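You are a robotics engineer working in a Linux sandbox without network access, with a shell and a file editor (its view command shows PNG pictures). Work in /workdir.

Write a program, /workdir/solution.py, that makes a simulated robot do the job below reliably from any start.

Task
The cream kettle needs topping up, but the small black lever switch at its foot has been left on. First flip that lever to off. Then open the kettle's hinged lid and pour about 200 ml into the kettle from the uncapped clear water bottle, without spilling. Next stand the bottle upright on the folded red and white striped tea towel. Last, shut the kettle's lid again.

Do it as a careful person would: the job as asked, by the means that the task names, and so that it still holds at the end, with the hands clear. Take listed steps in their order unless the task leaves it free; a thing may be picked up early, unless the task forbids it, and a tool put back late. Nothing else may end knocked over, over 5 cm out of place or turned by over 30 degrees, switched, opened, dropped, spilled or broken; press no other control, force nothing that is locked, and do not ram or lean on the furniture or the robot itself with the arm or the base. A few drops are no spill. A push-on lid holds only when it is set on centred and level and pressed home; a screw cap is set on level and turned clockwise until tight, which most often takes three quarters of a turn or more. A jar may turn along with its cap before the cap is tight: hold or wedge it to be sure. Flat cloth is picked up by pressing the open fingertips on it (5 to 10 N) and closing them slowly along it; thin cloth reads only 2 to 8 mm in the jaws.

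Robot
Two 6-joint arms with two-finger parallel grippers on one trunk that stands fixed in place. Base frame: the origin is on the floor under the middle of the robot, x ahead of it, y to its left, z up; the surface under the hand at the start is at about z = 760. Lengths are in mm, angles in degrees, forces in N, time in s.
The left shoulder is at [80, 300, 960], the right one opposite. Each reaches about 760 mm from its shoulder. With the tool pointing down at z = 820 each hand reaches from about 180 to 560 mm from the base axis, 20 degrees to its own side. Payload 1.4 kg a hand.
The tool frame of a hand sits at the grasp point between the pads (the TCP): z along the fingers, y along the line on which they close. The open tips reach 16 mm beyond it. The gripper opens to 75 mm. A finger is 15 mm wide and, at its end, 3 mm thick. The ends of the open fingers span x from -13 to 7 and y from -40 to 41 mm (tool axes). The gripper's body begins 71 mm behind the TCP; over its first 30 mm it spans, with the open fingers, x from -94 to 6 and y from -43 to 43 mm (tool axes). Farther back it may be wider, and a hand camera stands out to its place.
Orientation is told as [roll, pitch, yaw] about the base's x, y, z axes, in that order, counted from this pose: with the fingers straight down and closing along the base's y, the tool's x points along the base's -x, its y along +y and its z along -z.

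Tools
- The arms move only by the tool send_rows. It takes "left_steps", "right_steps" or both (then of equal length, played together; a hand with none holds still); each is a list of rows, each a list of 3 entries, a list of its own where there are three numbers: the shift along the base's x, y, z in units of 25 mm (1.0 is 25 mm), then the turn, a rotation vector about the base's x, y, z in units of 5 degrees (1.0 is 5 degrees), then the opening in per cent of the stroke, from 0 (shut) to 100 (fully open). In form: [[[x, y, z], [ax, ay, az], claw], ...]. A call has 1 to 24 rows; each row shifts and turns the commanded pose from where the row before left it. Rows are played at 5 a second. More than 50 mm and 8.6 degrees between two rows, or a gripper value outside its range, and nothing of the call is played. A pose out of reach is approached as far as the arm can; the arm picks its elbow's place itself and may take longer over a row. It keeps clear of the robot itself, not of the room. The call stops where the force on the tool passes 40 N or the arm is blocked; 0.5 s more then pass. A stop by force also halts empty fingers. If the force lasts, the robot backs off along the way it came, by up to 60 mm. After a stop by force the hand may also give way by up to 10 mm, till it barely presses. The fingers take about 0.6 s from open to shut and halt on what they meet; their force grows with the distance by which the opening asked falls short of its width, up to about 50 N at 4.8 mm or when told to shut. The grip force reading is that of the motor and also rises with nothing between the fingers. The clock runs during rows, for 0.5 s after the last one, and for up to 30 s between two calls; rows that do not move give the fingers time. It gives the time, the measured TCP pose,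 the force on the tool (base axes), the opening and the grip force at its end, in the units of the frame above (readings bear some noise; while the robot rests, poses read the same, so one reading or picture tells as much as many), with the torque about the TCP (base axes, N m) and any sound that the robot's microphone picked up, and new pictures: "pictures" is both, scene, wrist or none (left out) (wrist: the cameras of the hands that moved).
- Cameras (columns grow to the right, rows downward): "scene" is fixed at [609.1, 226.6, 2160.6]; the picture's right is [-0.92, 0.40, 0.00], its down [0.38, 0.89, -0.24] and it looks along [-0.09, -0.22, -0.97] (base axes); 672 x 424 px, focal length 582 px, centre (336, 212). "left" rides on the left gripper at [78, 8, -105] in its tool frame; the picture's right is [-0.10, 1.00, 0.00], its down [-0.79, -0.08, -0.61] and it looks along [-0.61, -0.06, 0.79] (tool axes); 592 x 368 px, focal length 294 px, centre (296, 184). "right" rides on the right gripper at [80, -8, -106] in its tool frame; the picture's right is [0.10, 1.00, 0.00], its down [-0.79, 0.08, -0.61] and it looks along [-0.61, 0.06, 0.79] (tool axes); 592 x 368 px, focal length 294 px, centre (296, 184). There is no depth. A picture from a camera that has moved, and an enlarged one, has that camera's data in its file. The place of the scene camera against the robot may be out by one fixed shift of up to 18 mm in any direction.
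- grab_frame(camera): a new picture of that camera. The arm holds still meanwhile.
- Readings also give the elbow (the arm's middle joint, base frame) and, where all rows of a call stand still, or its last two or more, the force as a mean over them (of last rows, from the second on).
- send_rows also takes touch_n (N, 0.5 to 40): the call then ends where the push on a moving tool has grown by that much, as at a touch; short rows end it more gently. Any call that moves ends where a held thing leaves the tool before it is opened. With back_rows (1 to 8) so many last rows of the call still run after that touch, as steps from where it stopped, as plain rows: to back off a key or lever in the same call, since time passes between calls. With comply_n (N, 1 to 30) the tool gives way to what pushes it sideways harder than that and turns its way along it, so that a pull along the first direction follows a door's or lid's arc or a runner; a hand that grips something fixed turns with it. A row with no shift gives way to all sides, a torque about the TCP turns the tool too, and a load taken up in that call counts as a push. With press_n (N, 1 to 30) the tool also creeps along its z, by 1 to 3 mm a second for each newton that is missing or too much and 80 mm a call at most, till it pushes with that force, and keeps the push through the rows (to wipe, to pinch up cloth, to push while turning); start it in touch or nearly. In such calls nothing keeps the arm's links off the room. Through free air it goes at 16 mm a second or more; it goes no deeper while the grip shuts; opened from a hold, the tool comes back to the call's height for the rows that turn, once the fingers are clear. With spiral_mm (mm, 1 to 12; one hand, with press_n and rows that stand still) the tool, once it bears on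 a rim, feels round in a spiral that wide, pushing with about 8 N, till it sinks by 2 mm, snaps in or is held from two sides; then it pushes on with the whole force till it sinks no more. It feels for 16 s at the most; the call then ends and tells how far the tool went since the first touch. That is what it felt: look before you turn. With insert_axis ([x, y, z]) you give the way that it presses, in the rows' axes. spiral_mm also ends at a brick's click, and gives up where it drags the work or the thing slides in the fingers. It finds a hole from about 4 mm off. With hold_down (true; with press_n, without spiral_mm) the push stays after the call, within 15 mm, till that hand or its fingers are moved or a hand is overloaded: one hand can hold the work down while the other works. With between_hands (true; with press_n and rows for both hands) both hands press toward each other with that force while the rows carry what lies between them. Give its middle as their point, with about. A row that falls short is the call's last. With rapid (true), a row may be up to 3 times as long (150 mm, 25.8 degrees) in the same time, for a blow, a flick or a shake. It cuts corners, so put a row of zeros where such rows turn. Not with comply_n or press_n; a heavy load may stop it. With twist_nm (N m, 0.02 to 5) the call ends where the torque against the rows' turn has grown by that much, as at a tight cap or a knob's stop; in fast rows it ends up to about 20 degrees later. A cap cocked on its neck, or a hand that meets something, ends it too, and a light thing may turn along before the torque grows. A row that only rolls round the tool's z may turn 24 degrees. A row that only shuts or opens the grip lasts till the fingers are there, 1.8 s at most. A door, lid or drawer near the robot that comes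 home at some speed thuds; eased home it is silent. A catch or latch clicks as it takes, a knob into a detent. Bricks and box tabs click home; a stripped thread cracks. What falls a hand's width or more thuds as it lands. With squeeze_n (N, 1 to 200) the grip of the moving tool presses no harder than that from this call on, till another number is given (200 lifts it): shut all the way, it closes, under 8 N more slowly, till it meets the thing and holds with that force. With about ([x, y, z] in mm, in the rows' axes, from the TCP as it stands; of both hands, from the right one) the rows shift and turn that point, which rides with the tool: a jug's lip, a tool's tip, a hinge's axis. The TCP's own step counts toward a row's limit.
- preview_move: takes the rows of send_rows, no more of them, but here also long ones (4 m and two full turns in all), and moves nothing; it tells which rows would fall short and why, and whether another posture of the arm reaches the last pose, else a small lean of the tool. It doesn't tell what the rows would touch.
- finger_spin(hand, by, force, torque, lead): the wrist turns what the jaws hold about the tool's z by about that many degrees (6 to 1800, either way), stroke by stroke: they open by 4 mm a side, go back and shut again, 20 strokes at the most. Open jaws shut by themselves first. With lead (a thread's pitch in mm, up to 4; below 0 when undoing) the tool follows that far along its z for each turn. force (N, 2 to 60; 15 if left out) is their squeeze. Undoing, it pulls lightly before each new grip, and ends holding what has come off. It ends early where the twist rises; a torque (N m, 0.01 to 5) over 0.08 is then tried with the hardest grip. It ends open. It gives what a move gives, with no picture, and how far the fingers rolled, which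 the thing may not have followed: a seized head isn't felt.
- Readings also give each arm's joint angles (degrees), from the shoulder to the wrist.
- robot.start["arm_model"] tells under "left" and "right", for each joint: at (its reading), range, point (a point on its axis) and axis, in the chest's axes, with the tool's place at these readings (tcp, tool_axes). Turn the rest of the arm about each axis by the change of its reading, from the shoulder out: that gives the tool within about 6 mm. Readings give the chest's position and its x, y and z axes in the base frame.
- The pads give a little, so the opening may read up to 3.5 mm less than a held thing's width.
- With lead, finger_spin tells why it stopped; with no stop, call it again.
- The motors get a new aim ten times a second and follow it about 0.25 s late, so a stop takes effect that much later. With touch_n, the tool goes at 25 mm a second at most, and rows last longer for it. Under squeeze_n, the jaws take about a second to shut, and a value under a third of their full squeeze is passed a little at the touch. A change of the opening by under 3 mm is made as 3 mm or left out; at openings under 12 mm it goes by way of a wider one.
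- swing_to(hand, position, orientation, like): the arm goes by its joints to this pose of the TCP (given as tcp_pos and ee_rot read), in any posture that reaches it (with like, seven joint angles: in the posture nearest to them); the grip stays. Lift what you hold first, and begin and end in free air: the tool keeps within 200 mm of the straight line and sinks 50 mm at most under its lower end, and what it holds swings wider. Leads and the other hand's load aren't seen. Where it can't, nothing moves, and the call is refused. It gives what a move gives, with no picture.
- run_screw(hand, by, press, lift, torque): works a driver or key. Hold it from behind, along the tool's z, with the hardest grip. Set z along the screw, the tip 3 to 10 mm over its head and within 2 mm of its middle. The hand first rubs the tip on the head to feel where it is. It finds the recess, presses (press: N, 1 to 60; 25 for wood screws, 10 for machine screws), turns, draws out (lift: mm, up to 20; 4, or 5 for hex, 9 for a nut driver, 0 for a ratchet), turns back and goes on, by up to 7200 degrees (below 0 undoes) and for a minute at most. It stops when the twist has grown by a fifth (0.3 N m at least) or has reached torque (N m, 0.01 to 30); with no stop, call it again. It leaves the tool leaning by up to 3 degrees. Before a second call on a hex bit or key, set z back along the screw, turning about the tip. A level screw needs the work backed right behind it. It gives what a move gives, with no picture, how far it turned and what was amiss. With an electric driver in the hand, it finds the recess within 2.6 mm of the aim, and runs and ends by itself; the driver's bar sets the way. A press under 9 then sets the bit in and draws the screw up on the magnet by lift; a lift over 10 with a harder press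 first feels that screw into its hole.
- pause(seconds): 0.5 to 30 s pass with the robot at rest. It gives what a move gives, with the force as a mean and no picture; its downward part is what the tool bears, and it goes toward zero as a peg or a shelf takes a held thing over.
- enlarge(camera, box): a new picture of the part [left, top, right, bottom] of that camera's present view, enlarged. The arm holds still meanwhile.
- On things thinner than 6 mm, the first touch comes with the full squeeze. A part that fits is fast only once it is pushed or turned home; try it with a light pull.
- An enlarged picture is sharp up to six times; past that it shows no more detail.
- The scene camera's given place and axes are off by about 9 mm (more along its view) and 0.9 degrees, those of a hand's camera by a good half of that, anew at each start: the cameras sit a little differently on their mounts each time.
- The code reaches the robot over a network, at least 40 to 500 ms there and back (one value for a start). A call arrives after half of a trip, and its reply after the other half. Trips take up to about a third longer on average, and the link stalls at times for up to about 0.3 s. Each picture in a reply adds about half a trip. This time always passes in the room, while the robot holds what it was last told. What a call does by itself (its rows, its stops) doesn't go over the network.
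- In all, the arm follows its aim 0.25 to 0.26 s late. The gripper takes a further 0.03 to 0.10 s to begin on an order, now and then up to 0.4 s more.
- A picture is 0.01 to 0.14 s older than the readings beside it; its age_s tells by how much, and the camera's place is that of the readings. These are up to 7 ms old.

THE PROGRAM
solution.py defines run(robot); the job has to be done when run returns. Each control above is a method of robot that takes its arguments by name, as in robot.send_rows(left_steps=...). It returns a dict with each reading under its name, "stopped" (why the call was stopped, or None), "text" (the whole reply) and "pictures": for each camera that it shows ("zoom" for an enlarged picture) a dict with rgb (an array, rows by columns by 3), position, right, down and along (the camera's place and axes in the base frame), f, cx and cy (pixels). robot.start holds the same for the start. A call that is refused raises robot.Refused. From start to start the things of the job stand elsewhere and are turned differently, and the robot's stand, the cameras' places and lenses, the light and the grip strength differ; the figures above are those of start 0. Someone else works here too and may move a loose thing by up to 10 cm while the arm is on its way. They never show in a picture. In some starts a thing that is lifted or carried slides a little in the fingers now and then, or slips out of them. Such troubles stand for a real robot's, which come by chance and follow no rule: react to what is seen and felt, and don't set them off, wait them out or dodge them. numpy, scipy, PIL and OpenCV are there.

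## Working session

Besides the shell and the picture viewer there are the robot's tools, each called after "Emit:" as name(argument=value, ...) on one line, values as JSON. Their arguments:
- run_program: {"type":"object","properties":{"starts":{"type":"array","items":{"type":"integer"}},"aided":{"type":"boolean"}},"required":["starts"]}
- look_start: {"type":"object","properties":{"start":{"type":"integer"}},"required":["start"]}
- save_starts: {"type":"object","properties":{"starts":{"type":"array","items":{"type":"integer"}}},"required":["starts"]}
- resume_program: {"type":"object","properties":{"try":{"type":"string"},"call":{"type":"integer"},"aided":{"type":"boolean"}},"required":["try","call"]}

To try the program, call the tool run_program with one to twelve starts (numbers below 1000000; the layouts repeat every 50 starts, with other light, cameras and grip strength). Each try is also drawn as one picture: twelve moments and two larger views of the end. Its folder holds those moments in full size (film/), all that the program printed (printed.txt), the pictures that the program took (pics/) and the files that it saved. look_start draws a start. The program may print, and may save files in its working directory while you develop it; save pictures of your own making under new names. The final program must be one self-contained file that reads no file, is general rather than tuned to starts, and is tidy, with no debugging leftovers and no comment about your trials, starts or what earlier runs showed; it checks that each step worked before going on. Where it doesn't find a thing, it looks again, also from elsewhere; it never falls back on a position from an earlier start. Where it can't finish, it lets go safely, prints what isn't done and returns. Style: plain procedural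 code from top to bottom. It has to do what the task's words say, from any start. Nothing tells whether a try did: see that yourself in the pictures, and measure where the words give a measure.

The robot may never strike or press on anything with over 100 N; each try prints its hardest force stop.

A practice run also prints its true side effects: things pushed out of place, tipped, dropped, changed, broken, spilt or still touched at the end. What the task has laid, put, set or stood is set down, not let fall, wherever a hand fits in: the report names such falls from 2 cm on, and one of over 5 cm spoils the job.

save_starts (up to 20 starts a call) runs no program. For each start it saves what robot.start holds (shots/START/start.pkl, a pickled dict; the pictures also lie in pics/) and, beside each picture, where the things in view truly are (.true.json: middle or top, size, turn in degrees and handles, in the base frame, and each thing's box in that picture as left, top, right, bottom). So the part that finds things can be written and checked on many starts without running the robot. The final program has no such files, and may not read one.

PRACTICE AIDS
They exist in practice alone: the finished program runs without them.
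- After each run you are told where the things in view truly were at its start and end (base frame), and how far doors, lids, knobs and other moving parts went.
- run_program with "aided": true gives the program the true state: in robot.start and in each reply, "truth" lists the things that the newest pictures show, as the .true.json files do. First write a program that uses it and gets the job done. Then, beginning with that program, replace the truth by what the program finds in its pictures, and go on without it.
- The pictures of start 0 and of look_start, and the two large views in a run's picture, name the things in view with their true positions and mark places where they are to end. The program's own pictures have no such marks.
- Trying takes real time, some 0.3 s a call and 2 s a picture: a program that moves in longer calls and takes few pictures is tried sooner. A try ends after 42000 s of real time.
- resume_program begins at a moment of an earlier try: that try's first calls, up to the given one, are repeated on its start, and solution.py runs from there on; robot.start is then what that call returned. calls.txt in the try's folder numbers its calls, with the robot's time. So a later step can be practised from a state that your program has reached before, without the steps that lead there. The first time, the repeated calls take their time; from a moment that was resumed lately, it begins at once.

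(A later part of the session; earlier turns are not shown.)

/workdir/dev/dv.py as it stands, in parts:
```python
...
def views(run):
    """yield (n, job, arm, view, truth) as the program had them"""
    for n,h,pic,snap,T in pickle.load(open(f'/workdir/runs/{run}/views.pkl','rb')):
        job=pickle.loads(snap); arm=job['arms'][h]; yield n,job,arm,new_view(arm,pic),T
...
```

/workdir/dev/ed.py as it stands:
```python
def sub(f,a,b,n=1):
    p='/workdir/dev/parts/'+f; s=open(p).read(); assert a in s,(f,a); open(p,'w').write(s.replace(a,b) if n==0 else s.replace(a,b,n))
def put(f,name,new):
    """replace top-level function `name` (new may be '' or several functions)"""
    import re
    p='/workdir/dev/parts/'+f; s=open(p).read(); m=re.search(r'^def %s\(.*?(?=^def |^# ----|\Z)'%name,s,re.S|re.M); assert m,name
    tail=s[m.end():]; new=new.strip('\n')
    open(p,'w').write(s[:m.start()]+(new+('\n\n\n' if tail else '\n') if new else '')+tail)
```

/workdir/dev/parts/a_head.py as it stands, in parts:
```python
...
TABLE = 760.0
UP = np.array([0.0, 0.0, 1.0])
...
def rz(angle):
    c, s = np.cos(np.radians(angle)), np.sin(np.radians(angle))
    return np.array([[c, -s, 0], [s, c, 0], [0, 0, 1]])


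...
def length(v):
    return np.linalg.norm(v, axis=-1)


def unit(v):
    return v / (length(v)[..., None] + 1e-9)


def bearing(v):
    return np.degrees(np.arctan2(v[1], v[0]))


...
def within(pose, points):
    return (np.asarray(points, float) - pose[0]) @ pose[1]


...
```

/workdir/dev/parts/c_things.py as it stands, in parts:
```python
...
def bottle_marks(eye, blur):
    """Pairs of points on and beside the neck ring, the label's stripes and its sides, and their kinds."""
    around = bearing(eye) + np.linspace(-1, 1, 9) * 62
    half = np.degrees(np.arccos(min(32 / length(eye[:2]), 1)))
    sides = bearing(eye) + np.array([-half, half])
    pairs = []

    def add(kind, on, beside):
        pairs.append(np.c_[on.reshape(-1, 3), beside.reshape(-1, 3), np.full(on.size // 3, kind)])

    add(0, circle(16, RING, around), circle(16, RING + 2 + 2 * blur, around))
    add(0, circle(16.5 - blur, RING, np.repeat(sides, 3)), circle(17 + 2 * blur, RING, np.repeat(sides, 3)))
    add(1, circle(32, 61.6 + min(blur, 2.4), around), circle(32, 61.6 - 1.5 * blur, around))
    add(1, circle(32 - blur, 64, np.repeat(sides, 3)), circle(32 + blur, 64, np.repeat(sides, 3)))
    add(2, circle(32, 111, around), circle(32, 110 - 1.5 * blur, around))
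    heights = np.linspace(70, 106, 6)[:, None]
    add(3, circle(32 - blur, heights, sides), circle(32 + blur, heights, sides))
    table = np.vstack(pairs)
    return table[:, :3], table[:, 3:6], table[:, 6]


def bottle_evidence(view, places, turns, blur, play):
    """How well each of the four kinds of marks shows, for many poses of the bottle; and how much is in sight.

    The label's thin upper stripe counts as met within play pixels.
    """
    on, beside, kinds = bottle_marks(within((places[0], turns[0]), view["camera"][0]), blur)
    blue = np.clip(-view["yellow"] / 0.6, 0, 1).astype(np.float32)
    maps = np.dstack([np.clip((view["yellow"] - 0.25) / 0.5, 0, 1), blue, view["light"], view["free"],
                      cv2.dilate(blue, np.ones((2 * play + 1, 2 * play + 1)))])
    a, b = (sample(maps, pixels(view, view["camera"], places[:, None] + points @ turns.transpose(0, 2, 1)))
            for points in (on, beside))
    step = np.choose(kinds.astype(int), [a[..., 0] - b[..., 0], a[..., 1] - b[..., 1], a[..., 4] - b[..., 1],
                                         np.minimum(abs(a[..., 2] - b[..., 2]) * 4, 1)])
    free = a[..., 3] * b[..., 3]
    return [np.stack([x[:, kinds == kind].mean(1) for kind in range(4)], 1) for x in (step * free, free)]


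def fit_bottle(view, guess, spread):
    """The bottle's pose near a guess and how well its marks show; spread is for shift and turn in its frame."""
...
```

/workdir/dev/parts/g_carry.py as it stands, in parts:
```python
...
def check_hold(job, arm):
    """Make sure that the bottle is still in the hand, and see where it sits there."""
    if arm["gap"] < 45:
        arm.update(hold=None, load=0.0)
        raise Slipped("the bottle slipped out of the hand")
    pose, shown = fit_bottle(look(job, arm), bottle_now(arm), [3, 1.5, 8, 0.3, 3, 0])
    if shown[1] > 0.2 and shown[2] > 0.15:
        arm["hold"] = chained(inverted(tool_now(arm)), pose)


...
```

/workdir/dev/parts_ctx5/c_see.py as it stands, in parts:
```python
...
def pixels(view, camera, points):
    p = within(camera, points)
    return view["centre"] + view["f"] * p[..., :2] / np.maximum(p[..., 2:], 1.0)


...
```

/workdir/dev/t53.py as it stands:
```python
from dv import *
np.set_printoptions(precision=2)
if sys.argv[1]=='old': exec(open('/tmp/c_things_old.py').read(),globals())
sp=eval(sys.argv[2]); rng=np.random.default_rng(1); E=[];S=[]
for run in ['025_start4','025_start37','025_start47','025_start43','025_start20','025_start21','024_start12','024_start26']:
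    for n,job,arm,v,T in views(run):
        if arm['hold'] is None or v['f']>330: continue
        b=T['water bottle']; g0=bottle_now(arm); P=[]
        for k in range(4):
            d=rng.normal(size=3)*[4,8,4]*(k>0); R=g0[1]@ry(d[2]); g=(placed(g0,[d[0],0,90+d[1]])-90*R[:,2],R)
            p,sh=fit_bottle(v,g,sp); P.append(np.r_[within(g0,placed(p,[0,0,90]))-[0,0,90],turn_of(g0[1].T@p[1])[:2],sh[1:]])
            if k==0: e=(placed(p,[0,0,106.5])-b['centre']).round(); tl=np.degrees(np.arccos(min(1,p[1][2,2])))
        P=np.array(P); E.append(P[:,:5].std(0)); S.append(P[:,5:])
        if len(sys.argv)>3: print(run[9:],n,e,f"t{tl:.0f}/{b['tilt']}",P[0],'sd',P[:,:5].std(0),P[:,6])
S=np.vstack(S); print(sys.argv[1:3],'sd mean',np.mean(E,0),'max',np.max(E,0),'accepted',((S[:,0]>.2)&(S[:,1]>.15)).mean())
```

View /workdir/dev/s.png

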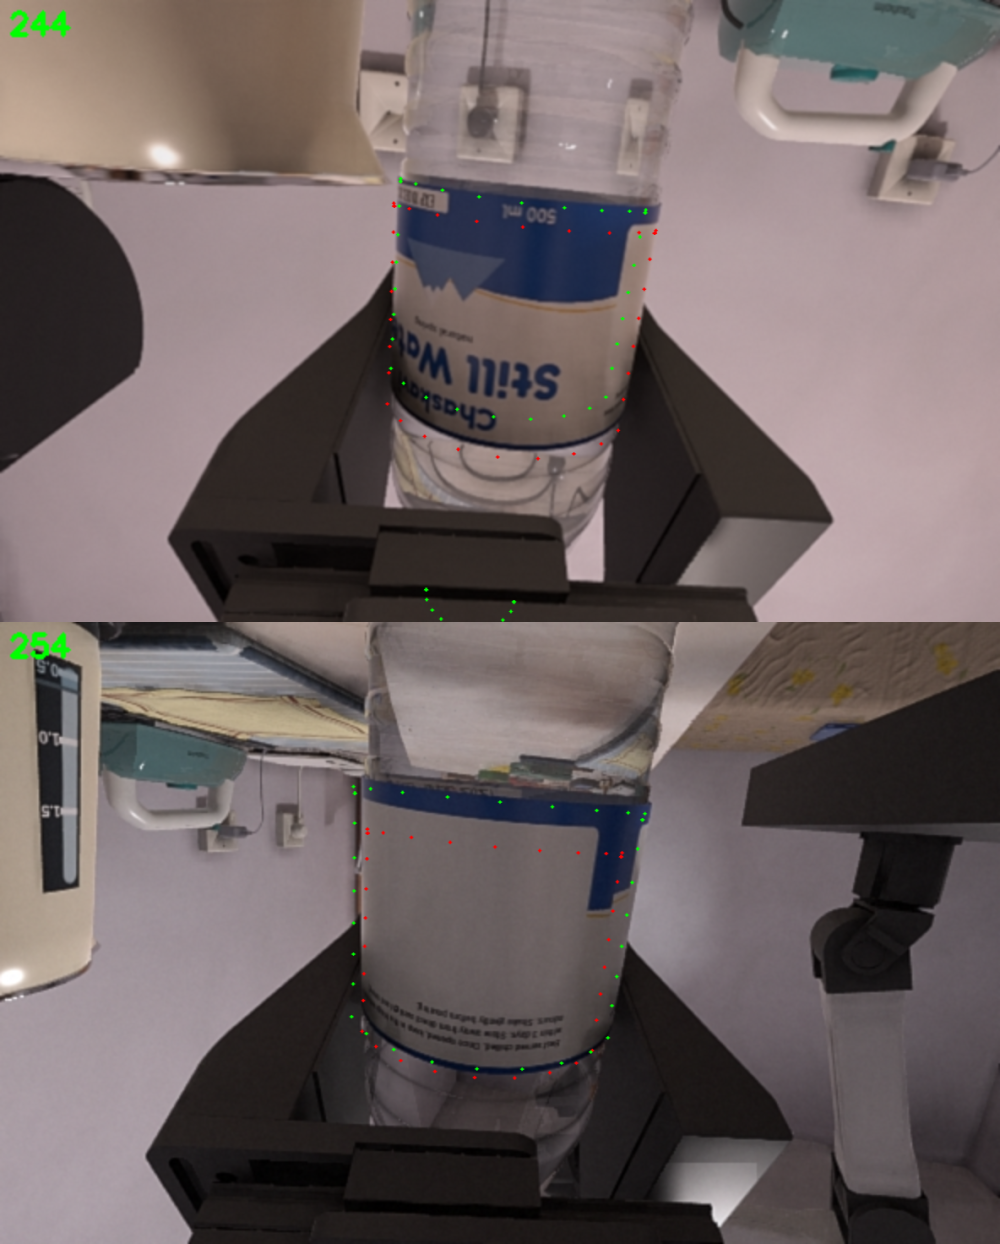

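```bash
cd /workdir/dev && export OMP_NUM_THREADS=1 && cp parts/c_things.py /tmp/c_things_ctx6.py && python3 - <<'E'
from ed import *
sub('c_things.py',"around = bearing(eye) + np.linspace(-1, 1, 9) * 62","around = bearing(eye) + np.linspace(-1, 1, 13) * 62")
sub('c_things.py',"""a[..., 1] - b[..., 1], a[..., 4] - b[..., 1],
                                         np.minimum(abs(a[..., 2] - b[..., 2]) * 4, 1)])""","""a[..., 1] - b[..., 1],
                                         np.minimum(2 * (a[..., 4] - b[..., 1]), 0.6),
                                         np.minimum(4 * abs(a[..., 2] - b[..., 2]), 1)])""")
E
(python3 t53.py new "[4,2,9,0.7,2.5,0]" v > /tmp/a1.txt 2>&1 & python3 t53.py new "[5,2,10,0.7,2.5,0]" v > /tmp/a2.txt 2>&1; wait); cut -c1-150 /tmp/a1.txt; tail -5 /tmp/a2.txt | cut -c1-150; head -4 /tmp/a2.txt | cut -c1-150
```

```text
4 206 [4. 2. 2.] t4/2 [ 0.39 -0.61  0.9   0.07 -3.52  0.46  0.56  0.13] sd [0.46 0.21 0.62 0.06 1.09] [0.56 0.55 0.57 0.6 ]
4 222 [2. 5. 2.] t1/2 [ 1.26  2.79  0.59 -0.16 -0.47  0.44  0.53  0.13] sd [0.51 1.08 0.63 0.37 1.18] [0.53 0.58 0.54 0.55]
4 244 [4. 3. 4.] t1/4 [-5.58  1.25 -3.01 -0.59 -0.92  0.45  0.58  0.43] sd [2.4  0.48 0.93 0.13 1.88] [ 0.58  0.54  0.58 -0.  ]
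4 254 [2. 7. 2.] t3/6 [-10.31   0.11  -8.98  -0.22   1.88   0.47   0.55   0.74] sd [0.18 0.45 0.34 0.26 0.86] [0.55 0.53 0.54 0.55]
37 216 [ 3. -0.  0.] t3/4 [ 0.42  0.35 -1.39  0.03 -2.13  0.32  0.6   0.01] sd [0.39 1.13 0.78 0.22 1.37] [0.6  0.53 0.6  0.6 ]
37 234 [2. 2. 1.] t3/2 [ 0.55  2.59  1.17 -0.04 -2.3   0.4   0.55  0.17] sd [0.85 1.05 1.16 0.31 2.19] [0.55 0.53 0.56 0.6 ]
37 252 [3. 3. 1.] t1/1 [ 0.6   0.51 -5.41 -0.51 -0.39  0.47  0.56  0.25] sd [0.57 2.11 1.1  0.23 2.45] [0.56 0.53 0.53 0.55]
37 260 [-1.  4.  1.] t1/1 [ 0.74 -0.4   0.18  0.01 -0.43  0.47  0.55  0.21] sd [0.58 1.59 1.66 0.22 3.89] [0.55 0.55 0.57 0.52]
47 205 [ 5.  3. -2.] t3/2 [ 1.27  2.55  2.25 -0.08 -2.46  0.41  0.57  0.18] sd [0.45 0.14 0.78 0.25 1.54] [0.57 0.59 0.54 0.56]
47 219 [ 4.  4. -1.] t0/1 [ 1.17  0.49  0.38 -0.09 -0.47  0.45  0.57  0.15] sd [0.26 0.23 0.48 0.12 1.15] [0.57 0.57 0.57 0.55]
47 236 [ 5.  4. -0.] t1/2 [ 1.57 -0.09  0.3  -0.63 -0.17  0.43  0.59  0.18] sd [0.42 0.52 0.47 0.44 0.93] [0.59 0.59 0.6  0.59]
47 244 [1. 6. 4.] t1/3 [ 1.32 -1.19  0.29  0.05 -0.29  0.37  0.6   0.11] sd [0.36 0.41 0.47 0.23 0.93] [0.6  0.57 0.54 0.55]
43 220 [-1.  4.  5.] t3/2 [-0.48  2.73  1.77 -0.3  -2.62  0.38  0.5   0.11] sd [1.41 1.08 1.88 0.24 3.15] [0.5  0.49 0.53 0.56]
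43 235 [-1.  4.  6.] t0/1 [ 0.06  0.6   0.37 -0.27 -0.73  0.39  0.48  0.08] sd [0.27 0.1  0.31 0.18 0.5 ] [0.48 0.47 0.47 0.46]
43 254 [-1.  4.  6.] t2/2 [ 0.46 -0.39 -2.14 -0.52 -2.01  0.42  0.5   0.09] sd [0.37 0.13 0.36 0.07 0.69] [0.5  0.51 0.5  0.49]
43 273 [-2.  4.  6.] t1/3 [ 0.3  -0.2   0.27 -0.28 -1.03  0.44  0.48  0.09] sd [0.22 0.35 0.25 0.09 0.6 ] [0.48 0.51 0.5  0.44]
43 293 [-1.  4.  6.] t1/4 [-2.75  0.1  -4.56  0.16  1.32  0.47  0.5   0.25] sd [6.3  0.93 0.83 0.35 1.02] [0.5  0.51 0.46 0.01]
43 303 [-5.  4.  2.] t1/3 [ 0.31 -0.14 -0.16  0.19  0.59  0.47  0.55  0.33] sd [0.1  0.07 0.11 0.21 0.27] [0.55 0.55 0.55 0.55]
20 193 [ 7. -0.  3.] t3/1 [-0.48  1.02  1.6   0.22 -3.31  0.29  0.57  0.15] sd [0.32 0.19 0.45 0.14 0.8 ] [0.57 0.53 0.58 0.56]
20 210 [ 6. -0.  4.] t2/2 [ 0.43 -0.21  0.7  -0.23 -1.75  0.29  0.57  0.17] sd [0.37 0.74 0.67 0.13 1.25] [0.57 0.57 0.56 0.58]
20 227 [ 6. -0.  3.] t1/1 [ 0.19 -0.59 -0.5   0.23  0.75  0.29  0.57  0.14] sd [0.43 0.99 0.4  0.17 0.76] [0.57 0.57 0.53 0.55]
20 233 [4. 6. 1.] t1/3 [ 1.15 -2.19  0.02  0.13  0.08  0.33  0.56  0.08] sd [0.37 0.09 0.58 0.06 1.15] [0.56 0.55 0.55 0.54]
21 193 [5. 0. 5.] t3/1 [ 0.81 -0.44  1.08 -0.27 -3.04  0.39  0.53  0.17] sd [0.63 0.66 1.16 0.2  2.19] [0.53 0.52 0.57 0.59]
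21 209 [4. 1. 5.] t1/2 [ 0.99  0.52  1.09  0.14 -1.98  0.42  0.51  0.17] sd [0.09 0.03 0.1  0.08 0.2 ] [0.51 0.52 0.51 0.51]
21 227 [4. 1. 3.] t2/2 [ 0.6   1.05  0.67  0.11 -1.36  0.4   0.54  0.18] sd [0.32 0.23 0.47 0.23 1.06] [0.54 0.54 0.49 0.52]
21 234 [4. 4. 2.] t0/3 [ 0.33  0.73 -0.11 -0.08  0.25  0.41  0.51  0.11] sd [0.51 0.54 0.59 0.44 1.06] [0.51 0.51 0.53 0.41]
12 250 [ 3. -1.  2.] t4/2 [-0.05  1.32  3.21 -0.02 -2.73  0.41  0.38  0.13] sd [0.16 0.2  0.22 0.13 0.4 ] [0.38 0.41 0.43 0.39]
12 264 [ 2. -2.  4.] t2/2 [ 1.02 -1.33  1.07  0.74 -1.95  0.4   0.43  0.11] sd [0.3  0.35 0.37 0.15 0.69] [0.43 0.34 0.38 0.39]
12 283 [ 2. -1.  4.] t3/1 [ 0.91 -0.88  0.65  0.53 -1.23  0.43  0.42  0.1 ] sd [0.31 0.13 0.37 0.05 0.67] [0.42 0.4  0.41 0.43]
12 289 [-2. -2.  4.] t2/2 [-1.43 -4.64 -1.64 -0.14  2.96  0.5   0.33  0.06] sd [0.76 0.32 0.62 0.19 1.11] [0.33 0.46 0.34 0.52]
26 244 [ 7. -0.  3.] t3/2 [-1.37 -1.02 -3.22  0.47 -2.3   0.34  0.53  0.17] sd [4.89 0.92 1.17 0.35 2.63] [0.53 0.5  0.29 0.54]
26 259 [ 8. -0.  3.] t2/1 [-1.38 -0.95 -3.35  0.42 -2.13  0.34  0.54  0.16] sd [4.93 1.02 0.5  0.12 1.57] [0.54 0.48 0.53 0.28]
26 278 [7. 0. 4.] t2/0 [-2.28 -0.23 -2.17  0.13 -0.71  0.44  0.53  0.14] sd [0.23 0.18 0.27 0.17 0.51] [0.53 0.54 0.54 0.54]
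26 286 [4. 8. 3.] t1/3 [ 0.3   0.6  -0.06 -0.41  0.19  0.43  0.54  0.31] sd [0.56 0.54 0.59 0.21 1.21] [0.54 0.55 0.55 0.48]
['new', '[4,2,9,0.7,2.5,0]'] sd mean [0.92 0.56 0.64 0.2  1.26] max [6.3  2.11 1.88 0.44 3.89] accepted 0.9852941176470589
26 244 [ 7. -0.  2.] t2/2 [-1.82 -1.18 -3.88  0.33 -1.11  0.34  0.51  0.15] sd [0.68 0.28 1.14 0.31 2.16] [0.51 0.53 0.5  0.54]
26 259 [ 8. -1.  4.] t3/1 [-1.4  -1.17 -3.25  0.33 -2.21  0.34  0.52  0.19] sd [5.09 0.91 1.24 0.06 2.48] [0.52 0.57 0.54 0.27]
26 278 [8. 1. 4.] t2/0 [-2.01  0.07 -2.08 -0.03 -0.78  0.43  0.54  0.12] sd [0.22 0.19 0.41 0.3  0.85] [0.54 0.54 0.53 0.54]
26 286 [5. 7. 2.] t3/3 [-0.69 -0.58 -1.05  0.24  2.11  0.45  0.46  0.46] sd [0.48 0.52 0.57 0.18 1.2 ] [0.46 0.53 0.54 0.52]
['new', '[5,2,10,0.7,2.5,0]'] sd mean [0.59 0.6  0.66 0.21 1.28] max [5.09 2.43 2.11 0.57 3.49] accepted 1.0
4 206 [4. 3. 3.] t4/2 [ 1.11 -0.27  1.29 -0.71 -3.16  0.42  0.57  0.14] sd [0.56 0.96 0.61 0.36 0.86] [0.57 0.55 0.56 0.6 ]
4 222 [1. 5. 2.] t1/2 [ 0.71  3.17  0.82 -0.36 -1.6   0.45  0.57  0.1 ] sd [0.65 1.34 0.71 0.41 1.28] [0.57 0.55 0.59 0.52]
4 244 [4. 2. 3.] t2/4 [-6.23  0.61 -3.62 -1.12  0.05  0.5   0.59  0.35] sd [0.22 0.16 0.15 0.15 0.18] [0.59 0.57 0.59 0.6 ]
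4 254 [3. 7. 2.] t2/6 [-9.88 -0.08 -8.58  0.02  1.21  0.44  0.55  0.83] sd [0.3  0.13 0.4  0.1  0.78] [0.55 0.55 0.55 0.55]
```

```bash
cd /workdir/dev && export OMP_NUM_THREADS=1 && python3 - <<'E'
from ed import *
sub('g_carry.py',"[3, 1.5, 8, 0.3, 3, 0])\n    if shown[1] > 0.2 and shown[2] > 0.15:","[5, 2, 10, 0.7, 2.5, 0])\n    if shown[1] > 0.2 and shown[2] > 0.3:")
E
cat > t55.py <<'E'
# standing bottle: near views (sight_bottle) and zoom views (spot_bottle)
from dv import *
np.set_printoptions(precision=2)
rng=np.random.default_rng(0)
for run in sys.argv[1:]:
    prev=None
    for n,job,arm,v,T in views(run):
        b=T.get('water bottle')
        if b is None or arm['hold'] is not None or b['tilt']>3: prev=v; continue
        foot=np.array(b['centre'])-106.5*UP; c=within(v['camera'],foot+90*UP); uv=pixels(v,v['camera'],foot+90*UP)
        inside=c[2]>0 and 0<uv[0]<2*v['centre'][0] and 0<uv[1]<2*v['centre'][1]
        if v['f']<330 and inside and length(c)<235 and job['bottle'] is not None:
            p,sh=fit_bottle(v,(job['bottle']+np.r_[rng.normal(size=2)*4,0],np.eye(3)),[12,12,3,.5,.5,0])
            print('N',run[4:],n,round(length(c)),(p[0]-foot).round(),sh)
        elif v['f']>330 and prev is not None:
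            # what was the zoom aimed at
            ray=v['camera'][1]@np.r_[(np.array(v['rgb'].shape[1::-1])/2-v['centre'])/v['f'],1]; e=v['camera'][0]; t=(TABLE+130-e[2])/ray[2]; aim=e+t*ray
            k=job['kettle'][0] if job['kettle'] is not None else np.zeros(3)
            d=foot+130*UP-e; off=length(d-unit(ray)*(d@unit(ray)))
            if off<40:
                p,sh=fit_bottle(v,(foot+np.r_[rng.normal(size=2)*6,0],rz(bearing(foot-e))),[15,4,3,.5,.5,0]); print('Z',run[4:],n,round(length(d)),(p[0]-foot).round(),sh)
            elif t>0 and length((aim-k)[:2])>200:
                p,sh=fit_bottle(v,(aim-130*UP,rz(bearing(aim-e))),[15,4,3,.5,.5,0]); print('X',run[4:],n,round(t),aim.round(),sh)
        prev=v
E
(python3 t55.py 025_start4 025_start37 025_start47 025_start43 025_start15 > /tmp/a1.txt 2>&1 & python3 t55.py 025_start20 025_start21 024_start12 024_start26 025_start42 > /tmp/a2.txt 2>&1; wait); cat /tmp/a1.txt /tmp/a2.txt | sort -s -k1,1 | cut -c1-100
```

```text
N start4 193 201 [ 2. 10.  5.] [0.18 0.61 0.45 0.36]
N start4 196 185 [ 2. 10.  5.] [0.   0.59 0.43 0.46]
N start4 199 150 [2. 8. 5.] [0.   0.56 0.43 0.78]
N start4 263 165 [ 7. 40.  7.] [0.   0.14 0.54 0.23]
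N start37 197 201 [1. 6. 6.] [0.12 0.73 0.4  0.55]
N start37 203 182 [0. 4. 6.] [0.   0.59 0.41 0.62]
N start37 206 151 [-0.  4.  6.] [0.   0.53 0.47 0.91]
N start37 269 189 [3. 6. 1.] [0.11 0.55 0.4  0.91]
N start47 193 193 [0. 4. 3.] [0.31 0.68 0.58 0.81]
N start47 195 180 [-0.  3.  3.] [0.01 0.59 0.57 0.85]
N start47 198 149 [1. 3. 3.] [0.   0.52 0.5  0.88]
N start47 252 181 [2. 6. 2.] [-0.01  0.75  0.58  0.59]
N start43 206 202 [-6.  8.  7.] [0.   0.6  0.39 0.64]
N start43 210 185 [-7.  8.  7.] [0.   0.58 0.32 0.63]
N start43 213 156 [-5.  7.  7.] [0.   0.55 0.3  0.78]
N start43 311 185 [-1.  7.  0.] [-0.01  0.53  0.38  0.71]
N start20 179 189 [7. 6. 6.] [0.15 0.38 0.5  0.47]
N start20 181 177 [5. 5. 4.] [0.   0.41 0.48 0.72]
N start20 184 145 [7. 5. 5.] [0.   0.33 0.4  0.76]
N start20 241 183 [ 6.  5. -1.] [0.   0.46 0.43 0.57]
N start21 176 206 [2. 7. 6.] [0.   0.65 0.35 0.63]
N start21 179 186 [1. 6. 7.] [0.   0.57 0.38 0.68]
N start21 185 154 [1. 5. 5.] [0.   0.56 0.31 0.8 ]
N start21 242 195 [5. 6. 1.] [0.   0.71 0.39 0.69]
N start12 234 171 [ 2. -2.  2.] [0.31 0.53 0.52 0.21]
N start12 239 166 [ 3. -2.  3.] [0.29 0.47 0.51 0.13]
N start12 242 135 [ 2. -2.  2.] [0.   0.47 0.36 0.77]
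N start12 298 165 [-1. -4.  4.] [0.28 0.54 0.44 0.69]
N start26 189 198 [15. 31.  5.] [0.   0.51 0.24 0.61]
N start26 193 177 [10. 25.  4.] [0.   0.46 0.21 0.56]
N start26 196 148 [ 4. 11.  5.] [0.   0.3  0.38 0.76]
N start26 226 194 [14. 31.  5.] [0.   0.52 0.24 0.6 ]
N start26 231 178 [3. 9. 3.] [0.   0.47 0.39 0.81]
N start26 234 147 [ 4. 10.  5.] [0.   0.31 0.38 0.75]
N start26 295 184 [3. 8. 2.] [0.02 0.49 0.4  0.76]
X start4 37 423 [298. 188. 890.] [ 0.6  -0.    0.05  0.09]
X start4 44 332 [336.  62. 890.] [0.61 0.   0.   0.08]
X start4 49 482 [401. -63. 890.] [ 0.38 -0.    0.    0.02]
X start4 53 402 [337. 308. 890.] [ 0.4  -0.    0.    0.45]
X start4 105 399 [332. 305. 890.] [0.34 0.   0.   0.45]
X start4 132 28 [341. 130. 890.] [0. 0. 0. 0.]
X start4 137 399 [332. 306. 890.] [0.34 0.   0.   0.45]
X start4 174 1094 [1445.   60.  890.] [ 0.    0.   -0.    0.27]
X start4 178 402 [333. 306. 890.] [0.34 0.   0.   0.46]
X start4 278 471 [295.  78. 890.] [0.72 0.   0.   0.03]
X start4 284 428 [299. 198. 890.] [0.49 0.   0.   0.05]
X start4 287 385 [426. -29. 890.] [0.24 0.16 0.03 0.38]
X start4 288 385 [426. -29. 890.] [0.25 0.13 0.03 0.39]
X start4 292 326 [341.  40. 890.] [0.58 0.   0.   0.26]
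X start4 295 482 [400. -62. 890.] [ 0.43 -0.    0.    0.37]
X start4 299 410 [336. 314. 890.] [ 0.38 -0.    0.    0.02]
X start4 302 387 [361. 359. 890.] [ 0.39 -0.   -0.    0.02]
X start4 313 475 [ 509. -331.  890.] [0.   0.01 0.06 0.37]
X start4 314 458 [ 475. -324.  890.] [0.   0.   0.03 0.38]
X start4 317 436 [ 460. -258.  890.] [ 0.    0.   -0.    0.44]
X start4 318 421 [ 509. -226.  890.] [0.4  0.   0.   0.19]
X start4 319 427 [ 385. -272.  890.] [ 0.   -0.   -0.    0.39]
X start4 323 389 [ 486. -331.  890.] [ 0.   -0.    0.    0.58]
X start4 324 390 [ 487. -331.  890.] [0.   0.   0.   0.57]
X start4 325 329 [ 372. -330.  890.] [ 0.   -0.    0.    0.64]
X start4 330 419 [ 477. -318.  890.] [ 0.51 -0.    0.    0.07]
X start4 331 418 [ 477. -316.  890.] [ 0.55 -0.    0.    0.05]
X start4 332 349 [ 371. -307.  890.] [ 0.23 -0.    0.    0.03]
X start4 343 318 [461. 255. 890.] [0.   0.   0.02 0.16]
X start4 350 503 [ 750. -189.  890.] [ 0.   -0.    0.    0.31]
X start4 351 507 [ 753. -186.  890.] [0.   0.   0.   0.19]
X start4 356 394 [ 627. -326.  890.] [0.   0.   0.01 0.16]
X start4 362 462 [ 622. -300.  890.] [0.   0.   0.01 0.48]
X start4 365 426 [ 442. -266.  890.] [ 0.    0.   -0.    0.56]
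X start4 366 423 [ 439. -265.  890.] [ 0.    0.   -0.    0.56]
X start4 367 422 [ 438. -265.  890.] [ 0.    0.   -0.    0.53]
X start4 372 429 [390. 469. 890.] [ 0.01 -0.    0.02  0.15]
X start4 375 579 [382. 469. 890.] [0.6 0.  0.  0. ]
X start4 380 438 [289. 689. 890.] [0.   0.   0.   0.04]
X start4 381 465 [ 69. 662. 890.] [0.27 0.   0.   0.04]
X start4 391 528 [ 381. -416.  890.] [0. 0. 0. 0.]
X start4 392 463 [ 282. -358.  890.] [0.   0.12 0.04 0.41]
X start37 120 29 [428. 164. 890.] [0. 0. 0. 0.]
X start37 128 640 [333. 324. 890.] [ 0.66 -0.    0.    0.04]
X start37 137 488 [372. -74. 890.] [ 0.4   0.   -0.    0.06]
X start37 138 417 [285.   7. 890.] [ 0.33 -0.    0.01  0.48]
X start37 178 842 [1190.  -81.  890.] [ 0.    0.06 -0.    0.37]
X start37 281 1119 [1399.   44.  890.] [ 0.  -0.   0.   0.3]
X start37 298 467 [313.  27. 890.] [ 0.46  0.01 -0.    0.03]
X start37 302 386 [315. 207. 890.] [ 0.57 -0.   -0.    0.02]
X start37 307 397 [282. 140. 890.] [ 0.59  0.   -0.    0.02]
X start37 313 342 [323.  34. 890.] [0.52 0.   0.01 0.34]
X start37 317 385 [318. 285. 890.] [ 0.38  0.   -0.    0.02]
X start37 320 367 [340. 336. 890.] [ 0.54 -0.   -0.    0.02]
X start37 324 425 [330. 514. 890.] [0.32 0.   0.   0.02]
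X start37 332 408 [ 430. -289.  890.] [ 0.   -0.    0.    0.35]
X start37 333 397 [ 427. -278.  890.] [ 0.   -0.   -0.    0.35]
X start37 334 381 [ 475. -244.  890.] [0.44 0.   0.   0.27]
X start37 337 416 [ 408. -256.  890.] [0.4  0.   0.   0.38]
X start37 338 447 [ 492. -262.  890.] [ 0.36 -0.    0.    0.21]
X start37 339 420 [ 339. -285.  890.] [0.   0.   0.01 0.11]
X start37 343 347 [ 438. -325.  890.] [ 0.    0.   -0.    0.21]
X start37 344 261 [ 268. -324.  890.] [ 0.15 -0.    0.    0.04]
X start37 345 312 [ 368. -322.  890.] [0.   0.   0.   0.04]
X start37 350 342 [ 361. -348.  890.] [0.22 0.   0.   0.06]
X start37 351 264 [ 266. -296.  890.] [ 0.15 -0.    0.    0.03]
X start37 362 336 [489. 240. 890.] [0.   0.01 0.03 0.25]
X start37 373 426 [ 658. -313.  890.] [ 0.   -0.    0.01  0.18]
X start37 374 428 [ 659. -311.  890.] [ 0.   -0.    0.01  0.19]
X start37 379 477 [ 638. -309.  890.] [0.   0.   0.   0.64]
X start37 382 412 [ 431. -268.  890.] [0.   0.   0.   0.39]
X start37 383 412 [ 431. -268.  890.] [ 0.   -0.    0.    0.39]
X start37 389 471 [377. 493. 890.] [ 0.02 -0.    0.01  0.03]
X start37 392 558 [348. 441. 890.] [ 0.58  0.   -0.    0.  ]
X start37 397 421 [278. 658. 890.] [0.   0.   0.   0.03]
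X start37 407 427 [ 359. -316.  890.] [0.   0.   0.   0.16]
X start37 408 382 [ 263. -280.  890.] [0.   0.   0.31 0.18]
X start47 181 852 [1223.  -85.  890.] [0.   0.06 0.01 0.67]
X start47 261 853 [1225.  -81.  890.] [0.   0.06 0.   0.66]
X start47 281 624 [612. 201. 890.] [0.   0.   0.04 0.27]
X start47 282 400 [298. 161. 890.] [ 0.57 -0.    0.    0.05]
X start47 288 348 [328.  11. 890.] [0.57 0.   0.   0.24]
X start47 294 364 [333. 268. 890.] [ 0.38  0.   -0.    0.03]
X start47 297 347 [358. 317. 890.] [ 0.34  0.   -0.    0.03]
X start47 307 350 [ 436. -209.  890.] [0.47 0.   0.   0.62]
X start47 311 409 [ 405. -233.  890.] [0.4  0.   0.01 0.06]
X start47 317 278 [ 276. -326.  890.] [0.   0.   0.02 0.11]
X start47 322 371 [ 373. -361.  890.] [ 0.23 -0.    0.    0.05]
X start47 323 290 [ 292. -292.  890.] [0.19 0.   0.   0.36]
X start47 333 330 [482. 253. 890.] [0.04 0.01 0.05 0.18]
X start47 349 406 [ 548. -279.  890.] [ 0.   -0.    0.    0.22]
X start47 352 397 [ 390. -272.  890.] [ 0.   -0.    0.04  0.19]
X start47 357 520 [393. 564. 890.] [0.02 0.   0.   0.11]
X start47 360 526 [382. 409. 890.] [0.56 0.   0.   0.  ]
X start47 365 431 [298. 621. 890.] [0.   0.   0.   0.03]
X start47 368 407 [303. 654. 890.] [0.   0.   0.   0.03]
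X start47 374 550 [ 407. -561.  890.] [0.   0.02 0.09 0.12]
X start47 377 789 [ 259. -816.  890.] [ 0.    0.   -0.01  0.02]
X start43 40 409 [272. 147. 890.] [ 0.61 -0.    0.    0.04]
X start43 43 350 [274. 222. 890.] [0.41 0.   0.   0.02]
X start43 48 312 [323.  45. 890.] [ 0.56  0.01 -0.    0.11]
X start43 53 372 [291.  11. 890.] [0.49 0.   0.01 0.11]
X start43 58 363 [325. 329. 890.] [0.44 0.   0.   0.02]
X start43 123 376 [301. 296. 890.] [ 0.44 -0.   -0.    0.04]
X start43 152 36 [275. 170. 890.] [0. 0. 0. 0.]
X start43 157 372 [301. 295. 890.] [ 0.46 -0.   -0.    0.03]
X start43 193 1383 [1604.  128.  890.] [0.   0.   0.   0.31]
X start43 197 378 [303. 303. 890.] [0.47 0.   0.   0.03]
X start43 323 1172 [1416.   20.  890.] [ 0.  -0.   0.   0.6]
X start43 333 463 [281.  83. 890.] [ 0.43 -0.   -0.    0.03]
X start15 35 397 [282. 170. 890.] [0.56 0.   0.01 0.06]
X start15 42 319 [309.   3. 890.] [0.35 0.01 0.   0.22]
X start15 45 492 [371. -85. 890.] [0.54 0.   0.   0.07]
X start15 46 386 [519. 173. 890.] [0.   0.01 0.   0.37]
X start15 47 388 [519. 170. 890.] [0.   0.   0.   0.38]
X start15 51 370 [316. 277. 890.] [0.36 0.   0.   0.05]
X start15 54 557 [353. 428. 890.] [0.53 0.   0.   0.06]
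X start15 67 431 [ 415. -301.  890.] [0.   0.   0.01 0.28]
X start15 68 364 [ 439. -220.  890.] [0.47 0.   0.   0.16]
X start15 71 354 [ 479. -279.  890.] [ 0.  -0.   0.   0.2]
X start15 72 412 [ 439. -353.  890.] [0.   0.   0.06 0.13]
X start15 76 267 [ 260. -333.  890.] [0.15 0.   0.01 0.06]
X start15 81 345 [ 354. -336.  890.] [0.22 0.   0.01 0.09]
X start15 85 548 [786. 164. 890.] [ 0.   -0.    0.13  0.36]
X start15 89 441 [630. 184. 890.] [0.   0.01 0.02 0.27]
X start15 94 337 [491. 253. 890.] [ 0.08  0.01 -0.01  0.55]
X start15 95 335 [489. 252. 890.] [0.   0.02 0.03 0.61]
X start15 104 413 [ 649. -298.  890.] [ 0.   -0.    0.    0.09]
X start15 105 415 [ 650. -296.  890.] [ 0.   -0.    0.02  0.19]
X start15 109 448 [ 590. -291.  890.] [ 0.   -0.    0.    0.47]
X start15 112 487 [ 491. -292.  890.] [0.   0.   0.   0.19]
X start15 118 734 [306. 764. 890.] [0.   0.   0.01 0.07]
X start15 119 476 [385. 514. 890.] [0.   0.06 0.   0.11]
X start15 122 547 [353. 434. 890.] [ 0.58  0.   -0.    0.02]
X start15 127 414 [280. 663. 890.] [0.   0.   0.   0.07]
X start15 137 372 [ 264. -254.  890.] [0.   0.01 0.02 0.07]
X start20 42 610 [398. 308. 890.] [0.38 0.   0.   0.06]
X start20 102 333 [431. 276. 890.] [ 0.38 -0.    0.    0.04]
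X start20 105 355 [395. 239. 890.] [0.48 0.   0.   0.02]
X start20 131 25 [458.  49. 890.] [0. 0. 0. 0.]
X start20 166 1082 [1457. -108.  890.] [ 0.    0.04 -0.    0.59]
X start20 170 378 [481.  32. 890.] [0.   0.   0.07 0.22]
X start20 254 1075 [1448. -106.  890.] [ 0.    0.04 -0.    0.58]
X start20 267 670 [387. 216. 890.] [ 0.9  -0.   -0.    0.03]
X start20 273 422 [528.   1. 890.] [0.  0.  0.3 0.2]
X start20 276 605 [393. 307. 890.] [0.39 0.   0.   0.06]
X start20 284 359 [350.   8. 890.] [0.48 0.   0.01 0.26]
X start20 288 387 [362. 283. 890.] [0.41 0.   0.   0.04]
X start20 291 368 [385. 330. 890.] [ 0.36 -0.   -0.    0.02]
X start20 303 385 [ 488. -310.  890.] [ 0.    0.   -0.    0.31]
X start20 304 368 [ 460. -301.  890.] [0.   0.   0.   0.32]
X start20 309 300 [ 318. -329.  890.] [0.   0.   0.   0.41]
X start20 314 391 [ 398. -368.  890.] [0.24 0.   0.   0.04]
X start20 319 335 [498.  -8. 890.] [0.   0.   0.02 0.25]
X start20 325 318 [466. 255. 890.] [0.25 0.   0.   0.02]
X start20 338 389 [ 624. -328.  890.] [0.   0.   0.01 0.03]
X start20 342 375 [ 523. -268.  890.] [ 0.  -0.   0.   0.5]
X start20 343 374 [ 522. -267.  890.] [0.  0.  0.  0.4]
X start20 347 502 [ 557. -250.  890.] [0.32 0.   0.   0.18]
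X start20 348 396 [ 454. -199.  890.] [0.4  0.01 0.03 0.1 ]
X start20 353 487 [401. 530. 890.] [ 0.01 -0.    0.    0.02]
X start20 356 544 [417. 427. 890.] [0.58 0.   0.   0.  ]
X start20 363 385 [308. 673. 890.] [ 0.   -0.    0.    0.19]
X start20 371 560 [ 423. -498.  890.] [0.   0.17 0.48 0.72]
X start21 44 337 [509. 141. 890.] [ 0.   -0.    0.11  0.17]
X start21 92 364 [502. 116. 890.] [0.   0.01 0.07 0.32]
X start21 120 37 [444. 169. 890.] [0. 0. 0. 0.]
X start21 163 1191 [1549. -102.  890.] [0.   0.01 0.01 0.53]
X start21 253 1284 [1606. -100.  890.] [0.   0.   0.01 0.52]
X start21 258 326 [343. -31. 890.] [0.42 0.01 0.04 0.04]
X start21 261 483 [ 407. -129.  890.] [ 0.45 -0.    0.03  0.05]
X start21 262 370 [298. -60. 890.] [ 0.15 -0.    0.    0.33]
X start21 271 590 [258. 447. 890.] [0.   0.   0.01 0.06]
X start21 285 351 [358.  52. 890.] [0.24 0.   0.01 0.38]
X start21 289 408 [363. 305. 890.] [ 0.4   0.   -0.    0.06]
X start21 292 460 [ 93. 399. 890.] [0.27 0.01 0.02 0.34]
X start21 300 446 [381. 512. 890.] [ 0.22  0.   -0.    0.04]
X start21 304 478 [ 487. -340.  890.] [ 0.   -0.    0.04  0.34]
X start21 305 364 [ 494. -216.  890.] [ 0.54 -0.   -0.    0.08]
X start21 306 420 [ 474. -283.  890.] [ 0.    0.   -0.    0.28]
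X start21 309 343 [ 491. -277.  890.] [0.13 0.   0.01 0.15]
X start21 310 351 [ 489. -286.  890.] [ 0.   -0.    0.01  0.24]
X start21 311 399 [ 478. -341.  890.] [0.   0.   0.03 0.28]
X start21 315 297 [ 321. -333.  890.] [0.19 0.   0.01 0.03]
X start21 320 444 [ 509. -349.  890.] [ 0.42 -0.    0.    0.08]
X start21 321 368 [ 395. -335.  890.] [ 0.25 -0.   -0.    0.09]
X start21 322 296 [ 320. -276.  890.] [0.18 0.   0.   0.03]
X start21 326 317 [501.  24. 890.] [0.   0.   0.02 0.31]
X start21 331 353 [470. -12. 890.] [0.   0.   0.01 0.44]
X start21 337 323 [465. 261. 890.] [0.   0.01 0.   0.04]
X start21 348 374 [490.   9. 890.] [0.   0.   0.03 0.32]
X start21 349 383 [ 625. -332.  890.] [0.   0.   0.01 0.08]
X start21 350 433 [ 662. -275.  890.] [ 0.   -0.    0.01  0.11]
X start21 356 380 [ 546. -260.  890.] [0.   0.   0.   0.44]
X start21 359 428 [ 521. -177.  890.] [0.33 0.   0.   0.22]
X start21 360 392 [ 458. -191.  890.] [ 0.25 -0.   -0.    0.17]
X start21 361 484 [ 561. -221.  890.] [0.37 0.   0.   0.05]
X start21 366 465 [401. 507. 890.] [ 0.02 -0.    0.    0.04]
X start21 369 565 [413. 450. 890.] [0.58 0.   0.   0.01]
X start21 370 484 [ 94. 394. 890.] [0.28 0.02 0.   0.31]
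X start21 384 423 [ 340. -307.  890.] [ 0.   -0.    0.56  0.12]
X start12 54 607 [389. 357. 890.] [ 0.37 -0.    0.    0.05]
X start12 58 347 [360. -43. 890.] [0.62 0.   0.   0.26]
X start12 62 450 [393. -90. 890.] [ 0.36 -0.   -0.    0.02]
X start12 63 352 [313. -18. 890.] [ 0.22  0.   -0.    0.35]
X start12 69 386 [331. 305. 890.] [ 0.41 -0.   -0.    0.04]
X start12 73 480 [366.   8. 890.] [ 0.46  0.   -0.    0.24]
X start12 141 27 [444. 180. 890.] [0. 0. 0. 0.]
X start12 168 29 [446. 178. 890.] [0. 0. 0. 0.]
X start12 205 1133 [1465.   34.  890.] [ 0.   -0.    0.    0.21]
X start12 209 560 [416. 411. 890.] [ 0.36 -0.   -0.    0.05]
X start12 210 413 [233. 343. 890.] [ 0.17 -0.    0.    0.55]
X start12 211 433 [218. 374. 890.] [ 0.17 -0.    0.    0.55]
X start12 214 370 [405. 318. 890.] [0.38 0.   0.   0.03]
X start12 309 1196 [1493.   35.  890.] [0.   0.   0.   0.27]
X start12 340 1085 [1397. -120.  890.] [ 0.    0.01 -0.    0.07]
X start26 43 573 [355. 266. 890.] [ 0.33 -0.   -0.    0.03]
X start26 46 580 [385. 307. 890.] [ 0.38  0.   -0.    0.02]
X start26 99 184 [490.  30. 890.] [0.   0.   0.04 0.2 ]
X start26 130 190 [494.  24. 890.] [0.   0.   0.05 0.19]
X start26 166 951 [1294.  -97.  890.] [0.   0.02 0.   0.64]
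X start26 170 602 [352. 288. 890.] [ 0.75 -0.    0.    0.01]
X start26 203 565 [345. 290. 890.] [ 0.62 -0.   -0.    0.02]
X start26 207 601 [352. 291. 890.] [ 0.6  -0.    0.    0.01]
X start26 306 1003 [1349. -104.  890.] [ 0.    0.03 -0.01  0.64]
X start26 337 953 [1297. -103.  890.] [0.   0.01 0.01 0.43]
Z start4 54 387 [2. 4. 5.] [0.65 0.12 0.48 0.6 ]
Z start4 106 387 [0. 2. 6.] [0.67 0.1  0.49 0.57]
Z start4 138 387 [1. 3. 6.] [0.64 0.14 0.48 0.59]
Z start4 179 388 [1. 3. 6.] [0.64 0.14 0.47 0.6 ]
Z start4 185 370 [-3.  4.  3.] [0.6  0.19 0.39 0.54]
Z start4 191 296 [2. 9. 5.] [0.64 0.54 0.52 0.87]
Z start4 269 384 [-1.  2.  4.] [0.72 0.09 0.55 0.65]
Z start4 275 301 [-1. -1.  2.] [0.7  0.06 0.48 0.45]
Z start4 279 354 [-3. -1.  1.] [0.71 0.04 0.56 0.62]
Z start37 40 313 [-2.  2.  3.] [0.9  0.25 0.42 0.49]
Z start37 96 392 [-2.  3.  5.] [0.66 0.36 0.43 0.5 ]
Z start37 125 387 [-4. -1.  5.] [0.72 0.17 0.54 0.58]
Z start37 132 340 [ 2. -1.  4.] [0.66 0.08 0.43 0.61]
Z start37 136 366 [1. 4. 4.] [0.7  0.03 0.19 0.72]
Z start37 143 316 [-3. -0.  4.] [0.96 0.24 0.41 0.46]
Z start37 182 388 [-3.  2.  4.] [0.67 0.31 0.5  0.53]
Z start37 189 268 [-3.  3.  5.] [0.73 0.27 0.56 0.56]
Z start37 194 264 [-1.  4.  3.] [0.74 0.35 0.48 0.44]
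Z start37 286 407 [5. 0. 6.] [0.7  0.   0.58 0.63]
Z start37 289 331 [5. 2. 5.] [0.7  0.05 0.5  0.59]
Z start37 290 331 [7. 0. 4.] [0.7  0.16 0.45 0.57]
Z start37 294 320 [-1. -1.  1.] [0.68 0.1  0.48 0.32]
Z start37 297 325 [-0. -2.  1.] [0.66 0.11 0.45 0.43]
Z start47 38 368 [2. 5. 5.] [0.81 0.25 0.5  0.55]
Z start47 116 388 [ 3. -2.  5.] [0.68 0.34 0.46 0.57]
Z start47 142 388 [ 3. -1.  6.] [0.67 0.3  0.51 0.62]
Z start47 185 390 [ 3. -1.  6.] [0.67 0.32 0.5  0.55]
Z start47 191 250 [1. 4. 4.] [0.7  0.51 0.58 0.91]
Z start47 265 382 [2. 0. 9.] [0.71 0.06 0.55 0.56]
Z start47 272 340 [-2. -1.  5.] [0.58 0.07 0.37 0.59]
Z start47 275 301 [-2.  0.  3.] [0.61 0.03 0.22 0.82]
Z start47 276 301 [-2. -1.  1.] [0.71 0.02 0.23 0.81]
Z start47 306 309 [ 1. -3.  6.] [0.96 0.04 0.54 0.69]
Z start47 308 309 [ 2. -4.  6.] [0.95 0.24 0.39 0.71]
Z start47 312 366 [ 3. -2.  8.] [0.57 0.27 0.38 0.69]
Z start47 316 365 [-3. -2.  3.] [0.61 0.13 0.38 0.59]
Z start43 57 325 [-10.  -1.   5.] [0.85 0.08 0.39 0.66]
Z start43 61 392 [-7.  2.  4.] [0.89 0.22 0.4  0.72]
Z start43 124 396 [-9.  3.  7.] [0.67 0.17 0.42 0.67]
Z start43 158 395 [-9.  3.  7.] [0.68 0.16 0.43 0.73]
Z start43 198 395 [-8.  2.  6.] [0.68 0.14 0.43 0.64]
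Z start43 204 286 [-5.  7.  6.] [0.72 0.4  0.57 0.63]
Z start43 327 348 [-2. -1.  5.] [0.69 0.04 0.56 0.33]
Z start43 334 343 [-3. -2.  0.] [0.67 0.17 0.46 0.16]
Z start15 62 360 [-4. -1.  5.] [0.66 0.12 0.19 0.61]
Z start15 63 360 [-4. -1.  5.] [0.65 0.11 0.2  0.64]
Z start20 46 417 [ 8. -1.  8.] [0.71 0.24 0.46 0.51]
Z start20 101 350 [4. 1. 7.] [0.69 0.1  0.43 0.64]
Z start20 106 421 [5. 0. 7.] [0.66 0.14 0.47 0.81]
Z start20 136 352 [4. 1. 6.] [0.67 0.08 0.42 0.7 ]
Z start20 171 411 [2. 6. 5.] [0.68 0.19 0.51 0.45]
Z start20 177 271 [5. 7. 5.] [0.65 0.3  0.59 0.69]
Z start20 258 387 [7. 2. 5.] [0.7  0.05 0.57 0.73]
Z start20 264 329 [ 2. -0.  1.] [0.69 0.17 0.47 0.59]
Z start20 268 404 [-1. -2.  2.] [0.64 0.13 0.33 0.57]
Z start20 300 315 [9. 2. 4.] [0.98 0.11 0.52 0.71]
Z start20 308 404 [-2. -3.  2.] [0.9  0.12 0.34 0.59]
Z start20 346 367 [6. 6. 6.] [0.67 0.09 0.46 0.68]
Z start21 93 373 [0. 2. 4.] [0.66 0.18 0.41 0.67]
Z start21 125 373 [-0.  1.  5.] [0.66 0.16 0.41 0.66]
Z start21 167 373 [-0.  0.  5.] [0.67 0.19 0.39 0.69]
Z start21 174 271 [2. 7. 7.] [0.67 0.4  0.58 0.84]
Z start21 257 381 [0. 3. 6.] [0.72 0.07 0.57 0.49]
Z start21 263 424 [-1.  2.  7.] [0.65 0.15 0.39 0.47]
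Z start21 267 338 [-3. -2.  4.] [0.68 0.06 0.5  0.5 ]
Z start21 270 376 [-2. -1.  4.] [0.64 0.12 0.36 0.55]
Z start21 277 378 [-2.  2.  3.] [0.63 0.13 0.37 0.67]
Z start21 281 404 [0. 2. 4.] [0.72 0.06 0.57 0.57]
Z start21 284 456 [2. 5. 4.] [0.71 0.1  0.56 0.62]
Z start12 74 440 [-6.  1.  1.] [0.65 0.2  0.33 0.54]
Z start12 215 410 [10.  5.  6.] [0.7  0.19 0.42 0.75]
Z start26 47 429 [ 3. -0.  3.] [0.62 0.09 0.34 0.6 ]
Z start26 171 432 [2. 1. 3.] [0.62 0.09 0.34 0.57]
Z start26 204 430 [-0.  1.  4.] [0.63 0.08 0.32 0.59]
Z start26 208 429 [2. 0. 4.] [0.65 0.09 0.35 0.56]
Z start42 45 412 [ 4. -1.  6.] [0.7  0.29 0.46 0.72]
```

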